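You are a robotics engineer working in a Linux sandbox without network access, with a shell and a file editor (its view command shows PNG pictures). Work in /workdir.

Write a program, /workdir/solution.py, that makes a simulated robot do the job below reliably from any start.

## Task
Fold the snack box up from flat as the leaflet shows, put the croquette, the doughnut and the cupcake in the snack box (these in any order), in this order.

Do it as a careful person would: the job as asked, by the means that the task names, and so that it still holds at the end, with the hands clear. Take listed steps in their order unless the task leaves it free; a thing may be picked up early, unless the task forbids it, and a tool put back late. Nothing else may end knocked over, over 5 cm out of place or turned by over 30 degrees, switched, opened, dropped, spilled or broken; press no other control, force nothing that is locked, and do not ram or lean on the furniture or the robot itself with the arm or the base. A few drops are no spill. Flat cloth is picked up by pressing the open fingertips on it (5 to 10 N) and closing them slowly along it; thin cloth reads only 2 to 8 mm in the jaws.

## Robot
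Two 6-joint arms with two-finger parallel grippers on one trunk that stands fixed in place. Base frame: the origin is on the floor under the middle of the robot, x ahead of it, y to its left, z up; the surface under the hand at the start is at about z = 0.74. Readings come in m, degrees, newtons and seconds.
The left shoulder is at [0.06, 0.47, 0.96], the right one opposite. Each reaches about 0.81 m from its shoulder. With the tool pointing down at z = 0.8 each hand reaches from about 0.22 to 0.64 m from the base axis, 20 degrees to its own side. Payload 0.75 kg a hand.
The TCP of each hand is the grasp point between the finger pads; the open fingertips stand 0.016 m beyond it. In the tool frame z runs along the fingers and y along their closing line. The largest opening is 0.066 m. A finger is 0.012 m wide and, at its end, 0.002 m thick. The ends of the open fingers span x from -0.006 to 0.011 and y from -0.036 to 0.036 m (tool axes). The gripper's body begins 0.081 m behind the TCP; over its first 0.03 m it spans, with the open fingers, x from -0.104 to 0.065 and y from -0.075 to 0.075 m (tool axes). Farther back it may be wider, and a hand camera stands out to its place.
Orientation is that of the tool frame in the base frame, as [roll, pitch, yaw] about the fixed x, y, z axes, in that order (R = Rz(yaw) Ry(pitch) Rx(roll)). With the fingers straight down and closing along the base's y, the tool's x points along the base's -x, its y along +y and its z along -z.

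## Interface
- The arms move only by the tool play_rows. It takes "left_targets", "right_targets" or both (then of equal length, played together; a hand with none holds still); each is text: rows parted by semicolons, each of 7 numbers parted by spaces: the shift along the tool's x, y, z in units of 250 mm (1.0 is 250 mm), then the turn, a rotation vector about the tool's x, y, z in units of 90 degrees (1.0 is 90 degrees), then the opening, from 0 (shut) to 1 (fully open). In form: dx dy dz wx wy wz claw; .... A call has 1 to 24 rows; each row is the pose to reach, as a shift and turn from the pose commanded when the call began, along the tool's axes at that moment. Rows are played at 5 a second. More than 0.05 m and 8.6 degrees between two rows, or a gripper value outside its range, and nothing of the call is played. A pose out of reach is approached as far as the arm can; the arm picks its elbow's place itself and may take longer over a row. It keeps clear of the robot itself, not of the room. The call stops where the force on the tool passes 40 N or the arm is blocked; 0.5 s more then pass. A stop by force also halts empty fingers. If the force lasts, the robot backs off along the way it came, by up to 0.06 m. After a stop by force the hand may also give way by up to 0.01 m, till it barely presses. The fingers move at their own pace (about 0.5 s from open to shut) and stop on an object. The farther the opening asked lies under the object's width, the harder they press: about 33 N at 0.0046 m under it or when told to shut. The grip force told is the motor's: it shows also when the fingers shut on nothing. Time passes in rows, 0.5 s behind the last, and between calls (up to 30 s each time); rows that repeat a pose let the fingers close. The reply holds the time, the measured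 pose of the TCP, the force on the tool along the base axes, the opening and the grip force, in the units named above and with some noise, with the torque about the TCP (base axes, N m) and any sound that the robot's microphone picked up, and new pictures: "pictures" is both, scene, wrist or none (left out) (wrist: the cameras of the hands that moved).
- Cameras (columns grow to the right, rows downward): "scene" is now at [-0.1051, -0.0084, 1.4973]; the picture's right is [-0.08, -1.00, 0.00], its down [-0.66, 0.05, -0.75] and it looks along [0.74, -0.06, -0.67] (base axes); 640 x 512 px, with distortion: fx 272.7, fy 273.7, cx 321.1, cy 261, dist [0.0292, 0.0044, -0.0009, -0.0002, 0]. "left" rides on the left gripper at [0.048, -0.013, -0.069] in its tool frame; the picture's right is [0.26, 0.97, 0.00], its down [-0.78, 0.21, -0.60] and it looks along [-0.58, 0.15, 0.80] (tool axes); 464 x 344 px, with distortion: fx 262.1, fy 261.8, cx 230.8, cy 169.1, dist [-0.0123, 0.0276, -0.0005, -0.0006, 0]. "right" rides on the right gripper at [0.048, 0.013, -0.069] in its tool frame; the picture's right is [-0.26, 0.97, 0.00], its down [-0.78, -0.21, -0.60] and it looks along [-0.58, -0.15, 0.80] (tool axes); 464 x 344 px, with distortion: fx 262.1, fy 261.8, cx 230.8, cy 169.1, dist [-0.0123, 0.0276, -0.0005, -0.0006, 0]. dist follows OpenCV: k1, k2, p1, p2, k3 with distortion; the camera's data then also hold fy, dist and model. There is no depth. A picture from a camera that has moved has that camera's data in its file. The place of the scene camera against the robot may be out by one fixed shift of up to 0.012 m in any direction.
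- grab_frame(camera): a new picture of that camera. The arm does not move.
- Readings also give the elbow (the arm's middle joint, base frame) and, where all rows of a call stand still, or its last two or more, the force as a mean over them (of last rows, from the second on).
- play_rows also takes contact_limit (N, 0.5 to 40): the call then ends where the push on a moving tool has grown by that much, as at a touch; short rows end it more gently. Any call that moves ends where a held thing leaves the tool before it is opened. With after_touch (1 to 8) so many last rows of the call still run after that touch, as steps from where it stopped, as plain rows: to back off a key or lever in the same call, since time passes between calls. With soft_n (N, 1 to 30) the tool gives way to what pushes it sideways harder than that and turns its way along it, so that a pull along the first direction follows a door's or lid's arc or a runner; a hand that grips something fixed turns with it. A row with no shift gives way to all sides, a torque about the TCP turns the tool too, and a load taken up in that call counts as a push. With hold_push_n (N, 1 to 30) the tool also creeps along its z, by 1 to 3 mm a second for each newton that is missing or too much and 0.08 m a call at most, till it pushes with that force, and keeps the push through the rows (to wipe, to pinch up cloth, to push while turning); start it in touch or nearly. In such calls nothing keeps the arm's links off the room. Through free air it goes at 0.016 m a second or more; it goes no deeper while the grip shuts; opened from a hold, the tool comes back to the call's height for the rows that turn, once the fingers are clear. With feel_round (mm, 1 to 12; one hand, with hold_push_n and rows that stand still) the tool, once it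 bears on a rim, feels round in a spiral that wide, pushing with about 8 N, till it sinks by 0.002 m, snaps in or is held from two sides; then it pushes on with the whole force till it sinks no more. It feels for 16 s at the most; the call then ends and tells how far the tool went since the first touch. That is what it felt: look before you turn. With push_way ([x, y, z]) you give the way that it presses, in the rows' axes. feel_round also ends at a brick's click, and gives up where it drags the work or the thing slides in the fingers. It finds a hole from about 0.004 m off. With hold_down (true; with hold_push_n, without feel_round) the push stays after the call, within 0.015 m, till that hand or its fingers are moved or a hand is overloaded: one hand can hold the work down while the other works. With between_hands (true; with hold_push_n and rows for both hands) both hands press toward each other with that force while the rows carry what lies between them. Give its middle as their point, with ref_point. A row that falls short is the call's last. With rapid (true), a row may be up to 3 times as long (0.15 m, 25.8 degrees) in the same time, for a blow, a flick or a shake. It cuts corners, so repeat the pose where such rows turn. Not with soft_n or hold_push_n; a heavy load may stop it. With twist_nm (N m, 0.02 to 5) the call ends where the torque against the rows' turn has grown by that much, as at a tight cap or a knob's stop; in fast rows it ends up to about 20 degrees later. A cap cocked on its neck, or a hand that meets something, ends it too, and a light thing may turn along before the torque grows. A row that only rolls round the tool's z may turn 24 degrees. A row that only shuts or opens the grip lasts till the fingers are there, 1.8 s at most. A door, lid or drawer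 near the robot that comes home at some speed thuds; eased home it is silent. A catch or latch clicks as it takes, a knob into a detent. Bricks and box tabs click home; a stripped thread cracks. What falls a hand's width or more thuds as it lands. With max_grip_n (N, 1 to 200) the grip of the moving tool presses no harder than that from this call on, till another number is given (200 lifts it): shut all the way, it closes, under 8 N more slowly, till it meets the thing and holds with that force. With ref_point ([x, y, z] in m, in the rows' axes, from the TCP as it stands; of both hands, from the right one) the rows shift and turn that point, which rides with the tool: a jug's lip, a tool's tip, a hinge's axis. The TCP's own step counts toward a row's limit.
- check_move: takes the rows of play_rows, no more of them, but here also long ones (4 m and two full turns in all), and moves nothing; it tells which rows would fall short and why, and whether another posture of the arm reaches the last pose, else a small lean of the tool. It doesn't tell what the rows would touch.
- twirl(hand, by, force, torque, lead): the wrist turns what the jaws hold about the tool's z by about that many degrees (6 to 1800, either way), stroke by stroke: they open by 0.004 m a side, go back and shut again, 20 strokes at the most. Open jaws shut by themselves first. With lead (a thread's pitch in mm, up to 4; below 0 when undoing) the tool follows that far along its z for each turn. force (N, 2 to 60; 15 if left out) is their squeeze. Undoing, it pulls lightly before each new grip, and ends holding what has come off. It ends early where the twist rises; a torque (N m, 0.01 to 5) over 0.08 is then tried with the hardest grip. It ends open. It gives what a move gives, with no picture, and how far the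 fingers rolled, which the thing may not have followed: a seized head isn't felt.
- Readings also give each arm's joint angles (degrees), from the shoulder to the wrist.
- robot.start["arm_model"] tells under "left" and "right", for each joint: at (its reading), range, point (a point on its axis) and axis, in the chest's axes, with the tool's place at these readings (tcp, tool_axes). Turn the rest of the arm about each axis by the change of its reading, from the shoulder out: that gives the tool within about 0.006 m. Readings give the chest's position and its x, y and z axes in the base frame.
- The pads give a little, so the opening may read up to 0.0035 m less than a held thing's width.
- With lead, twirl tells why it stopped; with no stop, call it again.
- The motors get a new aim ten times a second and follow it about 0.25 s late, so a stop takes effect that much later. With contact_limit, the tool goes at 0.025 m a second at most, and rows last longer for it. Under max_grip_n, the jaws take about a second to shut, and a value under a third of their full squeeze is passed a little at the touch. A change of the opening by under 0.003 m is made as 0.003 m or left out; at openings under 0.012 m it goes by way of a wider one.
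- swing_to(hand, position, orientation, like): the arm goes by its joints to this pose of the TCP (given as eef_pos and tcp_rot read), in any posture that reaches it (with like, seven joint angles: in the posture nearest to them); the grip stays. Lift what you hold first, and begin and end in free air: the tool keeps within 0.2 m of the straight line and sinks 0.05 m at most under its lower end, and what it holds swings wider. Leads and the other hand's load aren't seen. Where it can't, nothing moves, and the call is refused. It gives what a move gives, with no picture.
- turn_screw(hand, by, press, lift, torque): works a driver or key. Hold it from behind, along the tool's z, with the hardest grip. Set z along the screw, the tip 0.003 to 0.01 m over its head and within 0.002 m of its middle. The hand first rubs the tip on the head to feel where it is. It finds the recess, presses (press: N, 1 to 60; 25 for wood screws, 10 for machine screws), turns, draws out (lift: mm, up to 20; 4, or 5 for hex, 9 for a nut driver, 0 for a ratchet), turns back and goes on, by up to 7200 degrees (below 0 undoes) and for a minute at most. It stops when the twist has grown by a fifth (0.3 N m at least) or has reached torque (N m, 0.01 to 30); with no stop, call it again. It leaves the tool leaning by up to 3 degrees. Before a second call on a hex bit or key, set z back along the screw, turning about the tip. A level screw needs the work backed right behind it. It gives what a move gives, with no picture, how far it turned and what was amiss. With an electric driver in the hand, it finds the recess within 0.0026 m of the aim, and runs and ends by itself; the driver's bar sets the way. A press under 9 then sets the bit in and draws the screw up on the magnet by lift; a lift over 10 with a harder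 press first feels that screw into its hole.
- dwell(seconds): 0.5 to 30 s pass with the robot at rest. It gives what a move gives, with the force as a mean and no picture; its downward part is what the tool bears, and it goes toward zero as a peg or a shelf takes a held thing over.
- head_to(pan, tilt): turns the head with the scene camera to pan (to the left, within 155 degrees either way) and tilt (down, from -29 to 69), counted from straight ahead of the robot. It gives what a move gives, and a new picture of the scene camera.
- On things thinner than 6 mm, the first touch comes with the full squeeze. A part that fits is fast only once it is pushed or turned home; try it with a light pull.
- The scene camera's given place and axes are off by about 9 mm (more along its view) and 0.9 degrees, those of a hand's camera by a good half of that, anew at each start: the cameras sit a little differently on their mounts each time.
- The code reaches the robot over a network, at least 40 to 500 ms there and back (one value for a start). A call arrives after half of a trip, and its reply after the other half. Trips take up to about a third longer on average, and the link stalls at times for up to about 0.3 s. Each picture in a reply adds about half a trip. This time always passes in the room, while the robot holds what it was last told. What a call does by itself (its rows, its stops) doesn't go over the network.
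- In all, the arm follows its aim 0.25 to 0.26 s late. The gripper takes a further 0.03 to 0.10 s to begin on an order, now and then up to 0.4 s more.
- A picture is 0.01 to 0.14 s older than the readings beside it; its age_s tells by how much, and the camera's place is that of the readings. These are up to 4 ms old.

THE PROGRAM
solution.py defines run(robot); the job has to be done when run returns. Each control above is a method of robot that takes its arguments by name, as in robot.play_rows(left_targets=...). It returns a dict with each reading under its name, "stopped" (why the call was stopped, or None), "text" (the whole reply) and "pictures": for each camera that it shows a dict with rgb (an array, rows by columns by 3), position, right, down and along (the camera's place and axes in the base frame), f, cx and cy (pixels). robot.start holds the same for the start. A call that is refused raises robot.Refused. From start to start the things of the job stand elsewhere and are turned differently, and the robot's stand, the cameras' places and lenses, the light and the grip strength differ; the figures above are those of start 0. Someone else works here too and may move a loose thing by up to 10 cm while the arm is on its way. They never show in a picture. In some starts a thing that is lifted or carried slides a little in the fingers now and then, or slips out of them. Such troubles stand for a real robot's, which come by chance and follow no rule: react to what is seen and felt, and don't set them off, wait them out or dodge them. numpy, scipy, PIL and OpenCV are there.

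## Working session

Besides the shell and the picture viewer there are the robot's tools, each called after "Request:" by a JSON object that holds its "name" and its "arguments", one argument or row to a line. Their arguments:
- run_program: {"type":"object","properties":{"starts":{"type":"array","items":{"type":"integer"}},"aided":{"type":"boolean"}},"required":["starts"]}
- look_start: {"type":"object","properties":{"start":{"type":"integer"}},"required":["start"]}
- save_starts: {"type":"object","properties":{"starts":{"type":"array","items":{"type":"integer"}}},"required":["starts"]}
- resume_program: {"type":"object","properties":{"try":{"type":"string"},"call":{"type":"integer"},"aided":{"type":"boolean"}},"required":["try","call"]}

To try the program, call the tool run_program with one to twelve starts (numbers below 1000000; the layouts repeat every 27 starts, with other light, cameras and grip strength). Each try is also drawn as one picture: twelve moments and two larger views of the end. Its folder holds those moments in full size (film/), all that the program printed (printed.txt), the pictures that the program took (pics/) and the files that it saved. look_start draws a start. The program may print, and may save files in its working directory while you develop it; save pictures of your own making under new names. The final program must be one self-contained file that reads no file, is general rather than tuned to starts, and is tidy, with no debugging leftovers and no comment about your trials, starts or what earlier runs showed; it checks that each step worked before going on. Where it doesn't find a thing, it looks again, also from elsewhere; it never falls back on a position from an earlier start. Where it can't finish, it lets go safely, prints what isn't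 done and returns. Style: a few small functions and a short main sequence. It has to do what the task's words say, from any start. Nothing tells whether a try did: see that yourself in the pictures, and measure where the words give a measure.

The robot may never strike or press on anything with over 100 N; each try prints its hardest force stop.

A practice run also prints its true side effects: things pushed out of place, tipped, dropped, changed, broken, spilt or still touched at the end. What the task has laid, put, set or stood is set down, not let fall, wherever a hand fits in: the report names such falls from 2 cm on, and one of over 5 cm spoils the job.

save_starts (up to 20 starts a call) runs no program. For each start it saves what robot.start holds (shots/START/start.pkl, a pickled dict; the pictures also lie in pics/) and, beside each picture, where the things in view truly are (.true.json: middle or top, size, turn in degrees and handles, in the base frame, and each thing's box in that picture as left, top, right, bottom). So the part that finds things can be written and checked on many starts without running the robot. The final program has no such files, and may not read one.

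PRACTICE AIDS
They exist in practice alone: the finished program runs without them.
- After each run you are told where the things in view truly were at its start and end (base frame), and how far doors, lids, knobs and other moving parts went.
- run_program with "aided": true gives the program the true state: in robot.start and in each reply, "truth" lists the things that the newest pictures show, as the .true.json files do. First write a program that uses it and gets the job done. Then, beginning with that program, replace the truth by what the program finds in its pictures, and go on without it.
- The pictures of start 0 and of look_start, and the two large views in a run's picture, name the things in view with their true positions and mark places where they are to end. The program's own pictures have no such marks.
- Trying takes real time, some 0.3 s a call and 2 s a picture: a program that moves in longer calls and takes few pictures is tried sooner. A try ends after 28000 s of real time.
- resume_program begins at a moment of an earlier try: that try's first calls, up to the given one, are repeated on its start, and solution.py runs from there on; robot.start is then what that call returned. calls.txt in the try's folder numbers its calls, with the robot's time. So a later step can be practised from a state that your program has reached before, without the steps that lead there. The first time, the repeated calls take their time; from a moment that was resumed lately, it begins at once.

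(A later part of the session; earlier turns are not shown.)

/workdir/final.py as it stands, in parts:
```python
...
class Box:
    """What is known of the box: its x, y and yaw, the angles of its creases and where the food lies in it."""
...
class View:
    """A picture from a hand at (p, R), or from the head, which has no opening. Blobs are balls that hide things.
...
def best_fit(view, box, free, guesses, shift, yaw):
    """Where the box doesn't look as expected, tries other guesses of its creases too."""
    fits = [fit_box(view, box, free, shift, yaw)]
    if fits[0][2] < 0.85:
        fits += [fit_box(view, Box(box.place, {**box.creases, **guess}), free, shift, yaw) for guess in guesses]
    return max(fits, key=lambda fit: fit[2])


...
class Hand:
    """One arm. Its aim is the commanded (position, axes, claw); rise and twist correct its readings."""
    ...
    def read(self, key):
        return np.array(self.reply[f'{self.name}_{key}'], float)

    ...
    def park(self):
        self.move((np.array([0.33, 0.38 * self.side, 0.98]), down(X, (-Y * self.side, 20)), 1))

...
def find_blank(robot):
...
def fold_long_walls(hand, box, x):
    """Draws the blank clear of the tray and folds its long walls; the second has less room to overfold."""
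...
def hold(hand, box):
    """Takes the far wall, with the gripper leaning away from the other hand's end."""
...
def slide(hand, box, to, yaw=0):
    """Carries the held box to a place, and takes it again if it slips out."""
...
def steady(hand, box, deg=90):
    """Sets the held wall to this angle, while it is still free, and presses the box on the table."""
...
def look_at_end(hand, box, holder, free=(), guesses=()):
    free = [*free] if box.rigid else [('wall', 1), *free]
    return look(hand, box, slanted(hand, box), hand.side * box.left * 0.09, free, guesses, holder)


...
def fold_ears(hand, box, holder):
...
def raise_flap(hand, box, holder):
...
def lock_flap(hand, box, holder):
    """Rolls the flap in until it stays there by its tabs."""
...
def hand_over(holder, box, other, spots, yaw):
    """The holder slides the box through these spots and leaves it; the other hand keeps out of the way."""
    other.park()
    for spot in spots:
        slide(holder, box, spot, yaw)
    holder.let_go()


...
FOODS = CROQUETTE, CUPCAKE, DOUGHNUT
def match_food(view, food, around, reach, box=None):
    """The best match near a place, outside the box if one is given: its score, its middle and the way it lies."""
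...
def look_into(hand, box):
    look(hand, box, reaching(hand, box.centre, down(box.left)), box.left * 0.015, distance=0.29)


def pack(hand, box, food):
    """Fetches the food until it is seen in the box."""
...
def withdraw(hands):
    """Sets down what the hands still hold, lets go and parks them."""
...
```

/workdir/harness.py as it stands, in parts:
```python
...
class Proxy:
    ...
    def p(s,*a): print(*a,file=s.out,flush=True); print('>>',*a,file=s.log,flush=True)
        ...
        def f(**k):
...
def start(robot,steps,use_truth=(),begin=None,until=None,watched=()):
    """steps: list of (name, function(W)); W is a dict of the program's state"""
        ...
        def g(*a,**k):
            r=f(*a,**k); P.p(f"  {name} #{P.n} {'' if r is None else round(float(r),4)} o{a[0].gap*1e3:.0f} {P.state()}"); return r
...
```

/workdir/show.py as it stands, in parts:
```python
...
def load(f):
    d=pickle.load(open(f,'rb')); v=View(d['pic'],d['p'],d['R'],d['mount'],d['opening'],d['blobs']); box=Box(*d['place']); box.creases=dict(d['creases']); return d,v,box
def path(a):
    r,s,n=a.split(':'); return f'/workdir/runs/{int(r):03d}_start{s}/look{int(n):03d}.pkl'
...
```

```bash
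cd /workdir; cat src/f_food.py; cat harness.py; cat solution.py; cat fake2.py; cat q.sh p.sh
```

```text
# ---------------------------------------------------------------- the food

TRAY, LIFT = TABLE + 0.004, 0.064
TINT_AXES = np.array([(1, -2, 1), (1, 0, -1), (1 / 3, 1 / 3, 1 / 3)]).T


class Food:
    """Half its length and width, the height of its coloured part, its tint and how much that varies."""

    def __init__(self, name, half, height, tint, spread):
        self.name, self.half, self.height, self.tint, self.spread = name, np.array(half), height, tint, spread
        self.oblong, self.claw = half[0] > half[1], min(1, (2 * half[1] + 0.016) / JAWS)


CROQUETTE = Food('croquette', (0.038, 0.018), 0.015, (-0.29, 0.98, 4.65), (0.16, 0.27, 0.5))
CUPCAKE = Food('cupcake', (0.0225, 0.0225), 0.029, (0.38, 0.26, 5.1), (0.19, 0.27, 0.5))
DOUGHNUT = Food('doughnut', (0.027, 0.027), 0.014, (0.07, 0.4, 3.85), (0.11, 0.27, 0.5))
FOODS = CROQUETTE, CUPCAKE, DOUGHNUT


def match_food(view, food, around, reach, box=None):
    """The best match near a place, outside the box if one is given: its score, its middle and the way it lies."""
    def plane(half):
        return grid(np.arange(-int(half / cell), int(half / cell) + 1) * cell, 2)[:, :, 0]

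    def mean_likeness(mask, least_seen):
        like, share = (cv2.filter2D(image, -1, mask / mask.sum(), borderType=0) for image in (likeness, seen))
        return like / np.maximum(share, least_seen)

    cell = max(0.001, reach / 100)
    places = plane(reach + 0.05) + [*around[:2], TRAY + food.height]
    uv = view.project(np.zeros(7), places - UP * TABLE)
    seen = 1 - sample(view.fingers, uv, 1)
    likeness = np.exp(-0.5 * length((view.colours @ TINT_AXES - food.tint) / food.spread) ** 2)
    likeness = sample(likeness.astype('f4'), uv) * seen
    excluded = (np.abs(places - around)[..., :2].max(2) > reach + 0.01) | (box is not None and box.covers(places, 0.02))
    matches = []
    for yaw in range(0, 180 if food.oblong else 1, 4):
        patch = (plane(0.05) @ turn(UP, yaw))[..., :2]
        body, wider = (((patch / (food.half + more)) ** (4 if food.oblong else 2)).sum(2) < 1 for more in (0, 0.01))
        score = np.where(excluded, -1, mean_likeness(body, 0.7) - mean_likeness(wider & ~body, 0.5))
        matches.append((score.max(), places.reshape(-1, 3)[score.argmax()], turn(UP, yaw) @ X))
    return max(matches, key=lambda match: match[0])


def outward(hand, point):
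    return unit((point - hand.shoulder) * LEVEL)


def reaching(hand, point, R):
    """Leans the tool outward as far as the arm's reach asks for."""
    for _ in range(35):
        if length((point - R[:, 2] * 0.2 - hand.shoulder) * LEVEL) > 0.578:
            R = turn(np.cross(-UP, outward(hand, point)), 1) @ R
    return R


def survey(hand, box, food):
    """Looks over the table from one place after another; returns the food's middle and lie, or None."""
    for x, y in (0.47, -0.27), (0.4, -0.4), (0.58, -0.24), (0.42, -0.14), (0.52, -0.42), (0.38, -0.26), (0.5, -0.03):
        spot = np.array([x, y, TRAY])
        for view in hand.view(spot, down(outward(hand, spot)), 0.33), head_view(hand.reply):
            score, at, lie = match_food(view, food, spot, 0.18, box)
            if score > 0.3:
                return at, lie
    return None


def hover(hand, at, bulge, height):
    """A picture from this high over a place."""
    R = reaching(hand, at, down(bulge))
    p = at - R[:, 2] * height + R[:, 0] * (0.004 + 0.4 * (height - 0.042))
    p[0] = max(p[0], min(at[0], 0.29))
    hand.settle(p, R, 1, tolerance=height / 15)
    return hand.snap()


def home_in(hand, box, food, at, bulge):
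    """Comes down over the food, looking from ever closer; returns its middle and the way for the gripper's back,
    which keeps the fingers clear of other food, or None if it is gone."""
    others = [other for other in FOODS if other is not food and other not in box.inside]
    for height, reach in (0.16, 0.1), (0.085, 0.07), (0.042, 0.03):
        bulge = bulge * np.copysign(1, bulge @ outward(hand, at))
        view = hover(hand, at, bulge, height)
        score, seen, lie = match_food(view, food, at, reach)
        if score < 0.22 or length((seen - at) * LEVEL) > height * 0.45:
            return None
        at = seen
        if food.oblong:
            bulge = lie * np.copysign(1, lie @ bulge)
        elif height > 0.05:
            for score, beside, _ in (match_food(view, other, at, 0.075) for other in others):
                if score > 0.3 and 0.02 < length((beside - at) * LEVEL) < 0.075:
                    bulge = unit((beside - at) * LEVEL)
    return at, bulge


def holds_food(hand):
    return hand.aim[2] == 0 and hand.gap > 0.02


def pick(hand, food, at, R):
    """Straddles the food, feels for the tray and grips lightly; tells whether it holds the food."""
    def tips_up(height):
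        return at - R[:, 0] * 0.004 + R[:, 2] * (TRAY + height - at[2] - tip(R)[2]) / R[2, 2], R, food.claw

    hand.settle(*tips_up(food.height + 0.022))
    hand.follow(map(tips_up, np.linspace(food.height + 0.015, 0.012, 4)), most=0.01, gain=0.8)
    hand.shift(R[:, 2] * 0.03, step=0.0025, contact_limit=3)
    hand.ease()
    if hand.pose[0][2] > tips_up(0.008)[0][2]:
        return False
    hand.shift(UP * food.height / 3)
    hand.grip(0, 8, max_grip_n=4)
    return holds_food(hand)


def set_down(hand, food, p, R):
    """Lowers the food until it touches, then lets go."""
    hand.follow([(p + UP * up, R, 0) for up in (0.05, 0.038, 0.026, 0.014)], most=0.01, gain=0.8)
    hand.shift(-UP * 0.025, step=0.0025, contact_limit=3)
    hand.grip(food.claw, 3)
    hand.ease()
    hand.shift(-R[:, 2] * 0.075, step=0.012)
    hand.sync()


def free_place(hand, box, food):
    """Where the food's middle is to go, and the way for the gripper's back there.

    The croquette lies across the middle. The others go beside it, and from close by it shows the hand's error.
    """
    centre = box.centre + UP * (2 * HALF_CARD + food.height)
    if food.oblong:
        return centre, -box.far
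    middle = box.inside[CROQUETTE][1] if CROQUETTE in box.inside else 0
    narrow = np.copysign(1, box.inside[CUPCAKE][1] - middle if CUPCAKE in box.inside else middle)
    if CROQUETTE in box.inside:
        expected = box.centre + turn(UP, box.place[2]) @ box.inside[CROQUETTE]
        score, at, _ = match_food(hover(hand, expected, box.left, 0.085), CROQUETTE, expected, 0.03)
        hand.shift(UP * 0.04)
        centre = centre + (at - expected) * LEVEL * (score > 0.2)
    return centre + box.left * (middle + (narrow if food is CUPCAKE else -narrow) * 0.1055) / 2, box.left


def deliver(hand, box, food, p, R, box_seen):
    """Carries the lifted food to this pose in the box; tells whether it is held there and the box hasn't moved."""
    if holds_food(hand):
        hand.settle(p + UP * LIFT, R, 0, step=0.02, swing=6, tolerance=0.003)
    now = None if box_seen is None else seen_by_head(hand, box, box_seen)
    if now is not None and length((now - box_seen)[:2]) > 0.015:
        box.place += now - box_seen
        return False
    if holds_food(hand):
        set_down(hand, food, p, R)
        return True
    return False


def fetch(hand, box, food, deg):
    """One go at moving the food into the box, with the jaws turned by deg; tells whether it was set down there."""
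    corrections, box_seen = (hand.rise, hand.twist), seen_by_head(hand, box, box.place)
    place, place_bulge = free_place(hand, box, food)
    found = survey(hand, box, food)
    if found:
        hand.correct(0, turn(UP, hand.spin))
        found = home_in(hand, box, food, found[0], found[1] if food.oblong else turn(UP, deg) @ outward(hand, found[0]))
    if not found:
        return False
    at, bulge = found
    R = reaching(hand, at, down(bulge))
    if not pick(hand, food, at, R):
        return False
    start = hand.pose[0]
    hand.settle(start + UP * LIFT, R, 0, step=0.015, tolerance=0.004)
    hand.correct(*corrections)
    S = reaching(hand, place, down(place_bulge) @ down(bulge).T @ R)
    placed = deliver(hand, box, food, place - S @ ((at - start) @ R * [1, 0, 1]), S, box_seen)
    if holds_food(hand):
        hand.settle(start + UP * LIFT, R, 0, step=0.02, swing=6, tolerance=0.003)
        set_down(hand, food, start, R)
    return placed


def look_into(hand, box):
    look(hand, box, reaching(hand, box.centre, down(box.left)), box.left * 0.015, distance=0.29)


def pack(hand, box, food):
    """Fetches the food until it is seen in the box."""
    for deg in (0, 0, 50, -50, 0, 50):
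        placed = fetch(hand, box, food, deg)
        p = hand.pose[0]
        hand.move((None, None, food.claw), (np.r_[p[:2], max(p[2], TABLE + 0.14)], None, None), step=0.015)
        look_into(hand, box)
        score, at, _ = match_food(hand.snap(), food, box.centre, 0.08)
        if score > (0.12 if placed else 0.22) and box.covers(at, -0.018):
            box.inside[food] = turn(UP, -box.place[2]) @ (at - box.centre)
            return


# ---------------------------------------------------------------- the job

def withdraw(hands):
    """Sets down what the hands still hold, lets go and parks them."""
    for hand in hands:
        hand.sync()
        if holds_food(hand):
            hand.shift(-UP * 0.1, step=0.005, contact_limit=3)
        if hand.pose[0][2] < TABLE + 0.1:
            hand.let_go(min(1, max(0.4, hand.gap / JAWS + 0.2)))
    for hand in hands:
        hand.park()


def do_job(robot, left, right, done):
    withdraw([right, left])
    box = find_blank(robot)
    x = max(box.place[0] - 0.04, 0.4)
    fold_long_walls(left, box, x)
    fold_end(right, box, left, [0.39, 0.165], [0.385, 0.09])
    hand_over(left, box, right, [[0.39, 0.075]], 0)
    left.park()
    fold_end(left, box, right, [0.39, 0.075], [0.39, 0.075])
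    done.append('box')
    hand_over(right, box, left, [[0.39, 0.09], [max(0.38, x - 0.05), 0.04]], -90)
    look_into(right, box)
    for food in FOODS:
        pack(right, box, food)
        if food in box.inside:
            done.append(food)


def run(robot):
    left, right, done = Hand(robot, 'left'), Hand(robot, 'right'), []
    for step in (lambda: do_job(robot, left, right, done), lambda: withdraw([right, left])):
        try:
            step()
        except (Failed, robot.Refused) as reason:
            print('Stopped:', reason)
    missing = ['the box is not folded'] * ('box' not in done)
    missing += [f'the {food.name} is not in the box' for food in FOODS if food not in done]
    print('Not done: ' + '; '.join(missing) if missing else 'The box is folded and the food is in it.')
import sys,os,glob,pickle,inspect,re,time,traceback
sys.path.insert(0,'/workdir')
import numpy as np, final as S
np.set_printoptions(precision=1,suppress=True,linewidth=200)
def truth_creases(truth,far):
    T={t['name']:t for t in truth}; b=T.get('snack box')
    if not b: return None,{}
    ax=S.turn(S.UP,b['yaw'])@S.Y; g=1 if ax@far>0 else -1; a={}; b=dict(b)
    for n,t in T.items():
        if 'now' not in t: continue
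        w=n.split()[2:]; s=g if 'back' in w else -g; k=g if 'left' in w else -g
        a[('ear',s,k) if 'ear' in w else ('outer',k) if 'outer' in w else ('inner',k) if 'inner' in w else ('strip',k) if 'top' in w else ('wall',s)]=t['now']
    return b,a
def short(key): return {'wall':'','ear':'e','outer':'o','strip':'s','inner':'i'}[key[0]]+(('F' if key[1]>0 else 'N') if key[0] in('wall','ear') else '')+('' if key[0]=='wall' else 'l' if key[-1]>0 else 'r')
def cre(a,least=1.5): return ' '.join(f'{short(k)}{a[k]:.0f}' for k in S.FLAT if k in a and abs(a[k])>least)
def a_folded(box): return bool(box and box.creases['inner',1]>90)
class Proxy:
    def __init__(s,robot):
        s.r=robot; s.start=robot.start; s.Refused=robot.Refused; s.n=0; s.log=open('log.txt','w'); s.out=open('out.txt','w'); s.last=robot.start; s.truth=robot.start.get('truth',[]); s.box=None; s.fn=''; s.nl=0
    def p(s,*a): print(*a,file=s.out,flush=True); print('>>',*a,file=s.log,flush=True)
    def state(s):
        b,a=truth_creases(s.truth,s.box.far if s.box else S.X)
        return '' if not b else f"[{b['centre'][0]*1e3:.0f} {b['centre'][1]*1e3:.0f} y{b['yaw']%180-90:.0f}"+(f" t{b['tilt']}" if b['tilt'] else '')+f"] {cre(a)}"+s.foods(b)
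    def foods(s,b):
        if a_folded(s.box) is False: return ''
        return ''.join(f" {t['name'][:3]}{((np.array(t['centre'])-b['centre'])*1e3).round().astype(int)}"+(f"t{t['tilt']}" if t['tilt'] else '') for t in s.truth if t['name'] in('croquette','cupcake','doughnut'))
    def __getattr__(s,name):
        def f(**k):
            r=getattr(s.r,name)(**k); s.n+=1; s.last={**s.last,**r}; s.truth=r.get('truth',s.truth)
            st=[f'{x.function}:{x.lineno}' if i==0 else x.function for i,x in enumerate(x for x in inspect.stack(0) if x.filename.endswith('final.py') and x.function not in('move','shift','wait'))]
            line=f"#{s.n} {s.last['time']:.0f}s {'<'.join(st[:2])}"
            for h in ('left','right'):
                if h+'_targets' in k or name=='dwell' or k.get('hand')==h:
                    p=np.array(r[h+'_eef_pos'])-[0,0,.74]; line+=f" {h[0]}{(p*1e3).round().astype(int)} F{np.array(r[h+'_force']).round().astype(int)} o{r[h+'_opening']*1e3:.0f} g{r[h+'_grip_force']:.0f}"
            why=r['stopped'] or ''; why='touch' if 'as much as was asked' in why else why[:70]
            extra=[l[:110] for l in r['text'].split('\n') if not l.startswith(('time','left_','right_','chest','head','left joints','right joints','stopped in','stops so far','truth')) and l.strip() and name=='play_rows']
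            line=re.sub(' +',' ',f"{line} {s.state()} {why} {' '.join(extra)}")
            print(line,file=s.log,flush=True)
            if extra or (why and why!='touch'): print(' !',line,file=s.out,flush=True)
            return r
        return f
def start(robot,steps,use_truth=(),begin=None,until=None,watched=()):
    """steps: list of (name, function(W)); W is a dict of the program's state"""
    P=Proxy(robot); W={}; names=[n for n,_ in steps]; first=0
    if robot.start['time']>0:
        for f in sorted(glob.glob('/workdir/runs/*/ck_*.pkl'))[::-1]:
            c=pickle.load(open(f,'rb'))
            if abs(c['time']-robot.start['time'])<.05 and np.allclose(c['pos'],robot.start['left_eef_pos'],atol=.002): break
        else: raise SystemExit('no checkpoint')
        W=c['W']; P.n=c['n']; first=names.index(begin) if begin else names.index(c['after'])+1; P.box=W.get('box')
        if P.box: P.box.served={f for f in S.FOODS if f.name in [g.name for g in getattr(P.box,'served',[])]}
        for v in W.values():
            if isinstance(v,S.Hand): v.robot=P; v.shoulder=np.array([.06,.47*v.side,.96])
    W['robot']=P; fit=S.fit_box; best=S.best_fit
    def spy(view,box,free,*a,**k):
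        r=fit(view,box,free,*a,**k)
        if view.opening is None:
            b,true=truth_creases(P.truth,box.far); P.p(f"      scene y{r[0][2]-(b['yaw']%180-90) if b else 99:.1f} q{r[2]:.2f}") if r[2]<.45 or (b and abs(r[0][2]-(b['yaw']%180-90))>2) else 0
            pickle.dump(dict(pic=view.pic,p=view.p,R=view.R,mount=view.mount,opening=None,blobs=view.blobs,place=box.place.copy(),creases=dict(box.creases),free=free,true=true,b=b,args=(a,k)),open(f'scene{P.n:03d}.pkl','wb'))
        return r
    def spy2(view,box,free,*a):
        b,true=truth_creases(P.truth,box.far)
        pickle.dump(dict(pic=view.pic,p=view.p,R=view.R,mount=view.mount,opening=view.opening,blobs=view.blobs,place=box.place.copy(),creases=dict(box.creases),free=free,true=true,b=b,unsure=a[0],args=(a[1:],{})),open(f'look{P.n:03d}.pkl','wb'))
        box.creases.update({k:v for k,v in true.items() if k[0] in use_truth})
        r=best(view,box,[f for f in free if f[0] not in use_truth],*a); x=r[0]
        d='' if not b else f"d{((x[:2]-b['centre'][:2])*1e3).round().astype(int)} y{x[2]-(b['yaw']%180-90):.0f}"
        (P.p if r[-1]<.8 or any(abs(r[1][f]-true.get(f,0))>8 for f in free) else lambda t: print('>>',t,file=P.log))(re.sub(' +',' ',f" look#{P.n} {d} dz{x[3]*1e3:.0f} w{x[4:6]} q{r[-1]:.2f} "+' '.join(f"{short(f)}{r[1][f]:.0f}/{true.get(f,np.nan):.0f}" for f in free if f[0] not in use_truth)))
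        return r
    match=S.match_food
    def spy3(view,food,*a):
        t=[t for t in P.truth if t['name']==food.name]
        pickle.dump(dict(pic=view.pic,p=view.p,R=view.R,mount=view.mount,opening=view.opening,args=a,name=food.name,true=t),open(f'food{P.n:03d}{food.name[:3]}.pkl','wb'))
        return match(view,food,*a)
    S.match_food=spy3
    S.fit_box=spy; S.best_fit=spy2; S.say=P.p
    def watch(name):
        f=getattr(S,name)
        def g(*a,**k):
            r=f(*a,**k); P.p(f"  {name} #{P.n} {'' if r is None else round(float(r),4)} o{a[0].gap*1e3:.0f} {P.state()}"); return r
        setattr(S,name,g)
    for n in watched: watch(n)
    for name,f in steps[first:]:
        try: f(W)
        except S.Failed as e: P.p('FAILED',name,e,P.state()); break
        except Exception: P.p('CRASH',name,traceback.format_exc()[-600:]); break
        P.box=W.get('box'); P.p(f"== {name} #{P.n} {P.last['time']:.0f}s {P.state()}")
        hands=[v for v in W.values() if isinstance(v,S.Hand)]; replies=[h.reply for h in hands]
        for h in hands: h.robot=None; h.reply={k:v for k,v in h.reply.items() if k!='pictures'}
        pickle.dump(dict(W={k:v for k,v in W.items() if k!='robot'},n=P.n,time=P.last['time'],pos=P.last['left_eef_pos'],after=name),open(f'ck_{P.n:03d}.pkl','wb'))
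        for h,r in zip(hands,replies): h.robot=P; h.reply=r
        if name==until: break
import sys; sys.path.insert(0,'/workdir')
import harness as H, final as S, numpy as np
from final import *
def init(W):
    r=W['robot']; W['L'],W['R']=Hand(r,'left'),Hand(r,'right')
    W['box']=box=find_blank(r); r.box=box; W['x']=max(box.place[0]-.04,.40); W['R'].move(([.33,-.3,1.],down(X),1))
    look(W['L'],box,down(-box.left),box.left*.03,distance=.3); W['spot']=np.array([max(box.place[0]-.02,.40),.29+.06*min(box.far[1],0)]); drag(W['L'],box,W['spot'])
def near(W): raise_wall(W['L'],W['box'],-1,W['spot'])
def near2(W): carry(W['L'],W['box'],[W['x'],.31]); overfold(W['L'],W['box'],-1,145)
def far(W): raise_wall(W['L'],W['box'],1,[W['x'],.31]); overfold(W['L'],W['box'],1,127)
def hold1(W): hold(W['L'],W['box']); slide(W['L'],W['box'],[.39,.165]); steady(W['L'],W['box'],88)
def ears1(W): fold_ears(W['R'],W['box'],W['L'])
def raise1(W): raise_end(W['R'],W['box'],W['L'])
def slide1(W): slide(W['L'],W['box'],[.385,.09]); steady(W['L'],W['box']); look_at_end(W['R'],W['box'],W['L'],[('outer',-1)])
def roll1(W): lock_end(W['R'],W['box'],W['L'])
def hold2(W):
    L,R,box=W['L'],W['R'],W['box']; slide(L,box,[.39,.075]); let_go(L); L.move(([.33,.36,.95],down(X,(-Y,33)),1)); hold(R,box); steady(R,box)
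def ears2(W): fold_ears(W['L'],W['box'],W['R'])
def raise2(W): raise_end(W['L'],W['box'],W['R'])
def slide2(W): slide(W['R'],W['box'],[.39,.075]); steady(W['R'],W['box']); look_at_end(W['L'],W['box'],W['R'],[('outer',1)])
def roll2(W): lock_end(W['L'],W['box'],W['R'])
def bring(W):
    L,R,box=W['L'],W['R'],W['box']; L.move(([.33,.4,.98],down(X,(-Y,20)),1)); bring_box(R,box,[max(.38,W['x']-.05),.025])
def food0(W): pack(W['R'],W['box'],FOODS[0],FOODS[1:])
def food1(W): pack(W['R'],W['box'],FOODS[1],FOODS[2:])
def food2(W): pack(W['R'],W['box'],FOODS[2],[])
STEPS=[(f.__name__,f) for f in (init,near,near2,far,hold1,ears1,raise1,slide1,roll1,hold2,ears2,raise2,slide2,roll2,bring,food0,food1,food2)]
def run(robot): H.start(robot,STEPS,watched=('pinch_wall','roll_flap','seat_tabs'))
"""kinematic dry run of solution.py with the box following the program's own belief"""
import sys,os,re
sys.path.insert(0,'/workdir')
src=open('/workdir/fake.py').read().split("os.makedirs")[0]; exec(src)
import final as S, harness as H
def fit(view,box,free,*a,**k): return np.r_[box.place,0,0,0,0],box.creases,1.
S.fit_box=fit; S.View.shows_folded=lambda *a: True; S.Hand.clicks=property(lambda s: s.__dict__.__setitem__("k",s.__dict__.get("k",0)+1) or s.k,lambda s,v: None)
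S.find_blank=lambda r: (lambda t: S.Box(*t['centre'][:2],t['yaw']%180-90))([t for t in r.start['truth'] if t['name']=='snack box'][0])
H.truth_creases=lambda *a:(None,{})
S.Hand.gap=property(lambda s: max(float(s.read('opening')),.002 ))
os.makedirs('/tmp/fake',exist_ok=True); os.chdir('/tmp/fake')
f=Fake(int(sys.argv[1])); runpy.run_path('/workdir/solution.py')['run'](f)
print(''.join(l[:150] for l in open('out.txt') if 'look#' not in l and 'stopped in row 1 row' not in l))
# q.sh RUN : compact out.txt
./o.sh $1 | grep -v "scene y\|== init\|== near \|== near2\|held thing left the tool; the comma$" | sed 's/or[89][0-9] sr\([78][0-9]\) ir[0-9]* /Rlock\1 /; s/e[NF][lr]-[0-9] //g; s/e[NF][lr]\(89\|90\)//g; s/stopped in row [0-9]* (\(right\|left\) hand)//; s/the held thing left the tool.*heard/heard/; s/, approached as far.*//' | grep -v "held thing left" | tr -s ' ' | cut -c1-${2:-140}
# p.sh RUN START FROM TO : compact log lines
awk -v a=$3 -v b=$4 '/^#/{n=substr($1,2)+0} n>=a&&n<=b' /workdir/runs/$(printf %03d $1)_start$2/log.txt | sed 's/<raise_wall//; s/eN[lr]-[0-9]*//g; /dwell/s/r\[ 3[0-9 -]*\] F[^]]*] o66 g0//' | cut -c1-${5:-170}
```

```bash
cd /workdir; cat > dev_solution.py <<'EOF'
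import sys; sys.path.insert(0,'/workdir')
import harness as H, final as S, numpy as np
from final import *
def init(W):
    r=W['robot']; W['L'],W['R']=Hand(r,'left'),Hand(r,'right'); withdraw([W['R'],W['L']])
    W['box']=box=find_blank(r); r.box=box; W['x']=max(box.place[0]-.04,.40)
def walls(W): fold_long_walls(W['L'],W['box'],W['x'])
def hold1(W): hold(W['L'],W['box']); slide(W['L'],W['box'],[.39,.165]); steady(W['L'],W['box'],88)
def ears1(W): fold_ears(W['R'],W['box'],W['L'])
def raise1(W): raise_flap(W['R'],W['box'],W['L'])
def slide1(W): slide(W['L'],W['box'],[.385,.09]); steady(W['L'],W['box']); look_at_end(W['R'],W['box'],W['L'],[('outer',-1)])
def roll1(W): lock_flap(W['R'],W['box'],W['L'])
def hold2(W):
    L,R,box=W['L'],W['R'],W['box']; hand_over(L,box,R,[[.39,.075]],0); L.park(); hold(R,box); slide(R,box,[.39,.075]); steady(R,box,88)
def ears2(W): fold_ears(W['L'],W['box'],W['R'])
def raise2(W): raise_flap(W['L'],W['box'],W['R'])
def slide2(W): slide(W['R'],W['box'],[.39,.075]); steady(W['R'],W['box']); look_at_end(W['L'],W['box'],W['R'],[('outer',1)])
def roll2(W): lock_flap(W['L'],W['box'],W['R'])
def bring(W): hand_over(W['R'],W['box'],W['L'],[[.39,.09],[max(.38,W['x']-.05),.04]],-90); look_into(W['R'],W['box'])
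def food0(W): pack(W['R'],W['box'],FOODS[0])
def food1(W): pack(W['R'],W['box'],FOODS[1])
def food2(W): pack(W['R'],W['box'],FOODS[2])
def end(W): withdraw([W['R'],W['L']]); W['robot'].p('inside',[f.name for f in W['box'].inside])
STEPS=[(f.__name__,f) for f in (init,walls,hold1,ears1,raise1,slide1,roll1,hold2,ears2,raise2,slide2,roll2,bring,food0,food1,food2,end)]
def run(robot): H.start(robot,STEPS,watched=('pinch_wall','roll_flap','squeeze_flap'))
EOF
python3 - <<'EOF'
import re
s=open('/workdir/harness.py').read()
s=s.replace("if P.box: P.box.served={f for f in S.FOODS if f.name in [g.name for g in getattr(P.box,'served',[])]}","if P.box: P.box.inside={f:v for g,v in P.box.inside.items() for f in S.FOODS if f.name==g.name}")
s=s.replace("x.function not in('move','shift','wait')","x.function not in('move','shift','wait','play','grip','press')")
s=s.replace("; S.say=P.p","")
open('/workdir/harness.py','w').write(s)
EOF
cp dev_solution.py solution.py
cat > v/eq.py <<'EOF'
import sys,glob,pickle,time; sys.path.insert(0,'/workdir')
import numpy as np, final as N, final_075 as O
np.set_printoptions(precision=4,suppress=True,linewidth=200)
import inspect
print(inspect.signature(O.View.__init__), inspect.signature(O.Box.__init__), inspect.signature(O.best_fit), inspect.signature(O.match_food))
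EOF
python3 v/eq.py; ls runs/075_start1 | head -80 | tr '\n' ' '
```

```text
(s, pic, p, R, mount, opening, blobs=()) (s, x, y, yaw) (view, box, free, guesses, shift, yaw) (view, food, around, reach, box=None)
calls.txt ck_013.pkl ck_082.pkl ck_091.pkl ck_233.pkl ck_250.pkl ck_299.pkl ck_328.pkl ck_338.pkl ck_380.pkl ck_400.pkl ck_450.pkl ck_475.pkl ck_485.pkl ck_520.pkl ck_535.pkl ck_578.pkl ck_622.pkl ck_666.pkl film film.png food541cro.pkl food543cro.pkl food546cro.pkl food549cro.pkl food578cro.pkl food582cro.pkl food585cro.pkl food588cup.pkl food590cup.pkl food590dou.pkl food592cup.pkl food592dou.pkl food595cup.pkl food622cro.pkl food622cup.pkl food626cro.pkl food626cup.pkl food629cro.pkl food632dou.pkl food634dou.pkl food636dou.pkl food638dou.pkl food666cro.pkl food666cup.pkl food666dou.pkl log.txt look004.pkl look015.pkl look041.pkl look066.pkl look093.pkl look127.pkl look160.pkl look193.pkl look202.pkl look212.pkl look235.pkl look252.pkl look299.pkl look328.pkl look338.pkl look380.pkl look390.pkl look402.pkl look448.pkl look450.pkl look475.pkl look485.pkl look520.pkl look537.pkl look576.pkl look580.pkl look620.pkl look624.pkl look664.pkl out.txt pics printed.txt scene001.pkl 
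```

```bash
cd /workdir; cat > v/eq.py <<'EOF'
import sys,glob,pickle,time; sys.path.insert(0,'/workdir')
import numpy as np, final as N, final_075 as O
np.set_printoptions(precision=4,suppress=True,linewidth=200)
for f in sorted(glob.glob('/workdir/runs/075_start1/look*.pkl'))[::3]:
    d=pickle.load(open(f,'rb')); out=[]
    for M in (O,N):
        v=M.View(d['pic'],d['p'],d['R'],d['mount'],d['opening'],d['blobs'])
        b=M.Box(*d['place']) if M is O else M.Box(d['place']); b.creases=dict(d['creases'])
        t=time.time(); r=M.best_fit(v,b,d['free'],d['unsure'],*d['args'][0]); out.append((r,time.time()-t))
    print(f[-11:],np.abs(out[0][0][0]-out[1][0][0])[[0,1,2,3]],np.abs(out[0][0][0]-out[1][0][0])[7:],round(out[0][0][-1],2),round(out[1][0][-1],2),'%.1f %.1f'%(out[0][1],out[1][1]))
class U(pickle.Unpickler):
    def find_class(s,m,n): return super().find_class('final_075' if m=='final' else m,n)
for f in sorted(glob.glob('/workdir/runs/075_start1/food*.pkl'))[::2]:
    d=U(open(f,'rb')).load(); out=[]
    for M in (O,N):
        v=M.View(d['pic'],d['p'],d['R'],d['mount'],d['opening'])
        a=list(d['args'])
        if len(a)>2 and a[2] is not None and M is N: a[2]=N.Box(a[2].place)
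        r=M.match_food(v,[x for x in M.FOODS if x.name==d['name']][0],*a); out.append(r)
    print(f[-14:],*[ (round(float(r[0]),2),r[1]) for r in out])
for s in (1,2,3):
    st=pickle.load(open(f'/workdir/shots/{s}/start.pkl','rb'))
    class R: start=st
    for n in ('left','right'):
        a,b=O.Hand(R,n).mount,N.Hand(R,n).mount
        print(np.abs(a[0]-b[0]).max(),np.abs(a[1]-b[1]).max())
EOF
python3 v/eq.py
```

```text
look004.pkl [0. 0. 0. 0.] [] 0.98 0.98 0.1 0.1
look066.pkl [0. 0. 0. 0.] [0. 0.] 0.96 0.96 0.2 0.1
look160.pkl [0. 0. 0. 0.] [0. 0.] 0.97 0.97 0.2 0.1
look212.pkl [0. 0. 0. 0.] [0. 0.] 0.94 0.94 0.1 0.1
look299.pkl [0. 0. 0. 0.] [0.] 0.78 0.78 3.4 2.5
look380.pkl [0. 0. 0. 0.] [] 0.96 0.96 0.7 0.5
look448.pkl [0. 0. 0. 0.] [] 0.63 0.63 3.1 2.3
look485.pkl [0. 0. 0. 0.] [0.] 0.82 0.82 1.1 0.8
look576.pkl [0. 0. 0. 0.] [] 0.95 0.95 0.1 0.1
look624.pkl [0. 0. 0. 0.] [] 0.97 0.97 0.1 0.1
food541cro.pkl (0.4, array([ 0.4718, -0.1692,  0.759 ])) (0.4, array([ 0.4718, -0.1692,  0.759 ]))
food546cro.pkl (0.55, array([ 0.4728, -0.1552,  0.759 ])) (0.55, array([ 0.4728, -0.1552,  0.759 ]))
food578cro.pkl (0.52, array([0.3619, 0.0584, 0.759 ])) (0.52, array([0.3619, 0.0584, 0.759 ]))
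food585cro.pkl (0.41, array([0.3649, 0.0469, 0.759 ])) (0.41, array([0.3649, 0.0469, 0.759 ]))
food590cup.pkl (0.76, array([ 0.301 , -0.1702,  0.773 ])) (0.76, array([ 0.301 , -0.1702,  0.773 ]))
food592cup.pkl (0.7, array([ 0.299 , -0.1722,  0.773 ])) (0.7, array([ 0.299 , -0.1722,  0.773 ]))
food595cup.pkl (0.73, array([ 0.298 , -0.1722,  0.773 ])) (0.73, array([ 0.298 , -0.1722,  0.773 ]))
food622cup.pkl (0.7, array([0.4177, 0.0533, 0.773 ])) (0.7, array([0.4177, 0.0533, 0.773 ]))
food626cup.pkl (0.71, array([0.4192, 0.0524, 0.773 ])) (0.71, array([0.4192, 0.0524, 0.773 ]))
food632dou.pkl (0.43, array([ 0.3836, -0.1638,  0.758 ])) (0.43, array([ 0.3836, -0.1638,  0.758 ]))
food636dou.pkl (0.52, array([ 0.3866, -0.1668,  0.758 ])) (0.52, array([ 0.3866, -0.1668,  0.758 ]))
food666cro.pkl (0.54, array([0.3629, 0.0476, 0.759 ])) (0.54, array([0.3629, 0.0476, 0.759 ]))
food666dou.pkl (0.55, array([0.3099, 0.0476, 0.758 ])) (0.55, array([0.3099, 0.0476, 0.758 ]))
1.5931531086033068e-07 1.78255890823098e-06
4.2809933402387923e-07 1.2754842658724286e-06
2.691891074525776e-07 3.3009158955654705e-06
4.780670765369699e-07 4.782447908890583e-06
7.242706992482972e-08 8.198285966765084e-07
3.2947799807891975e-07 5.099094561922257e-06
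```

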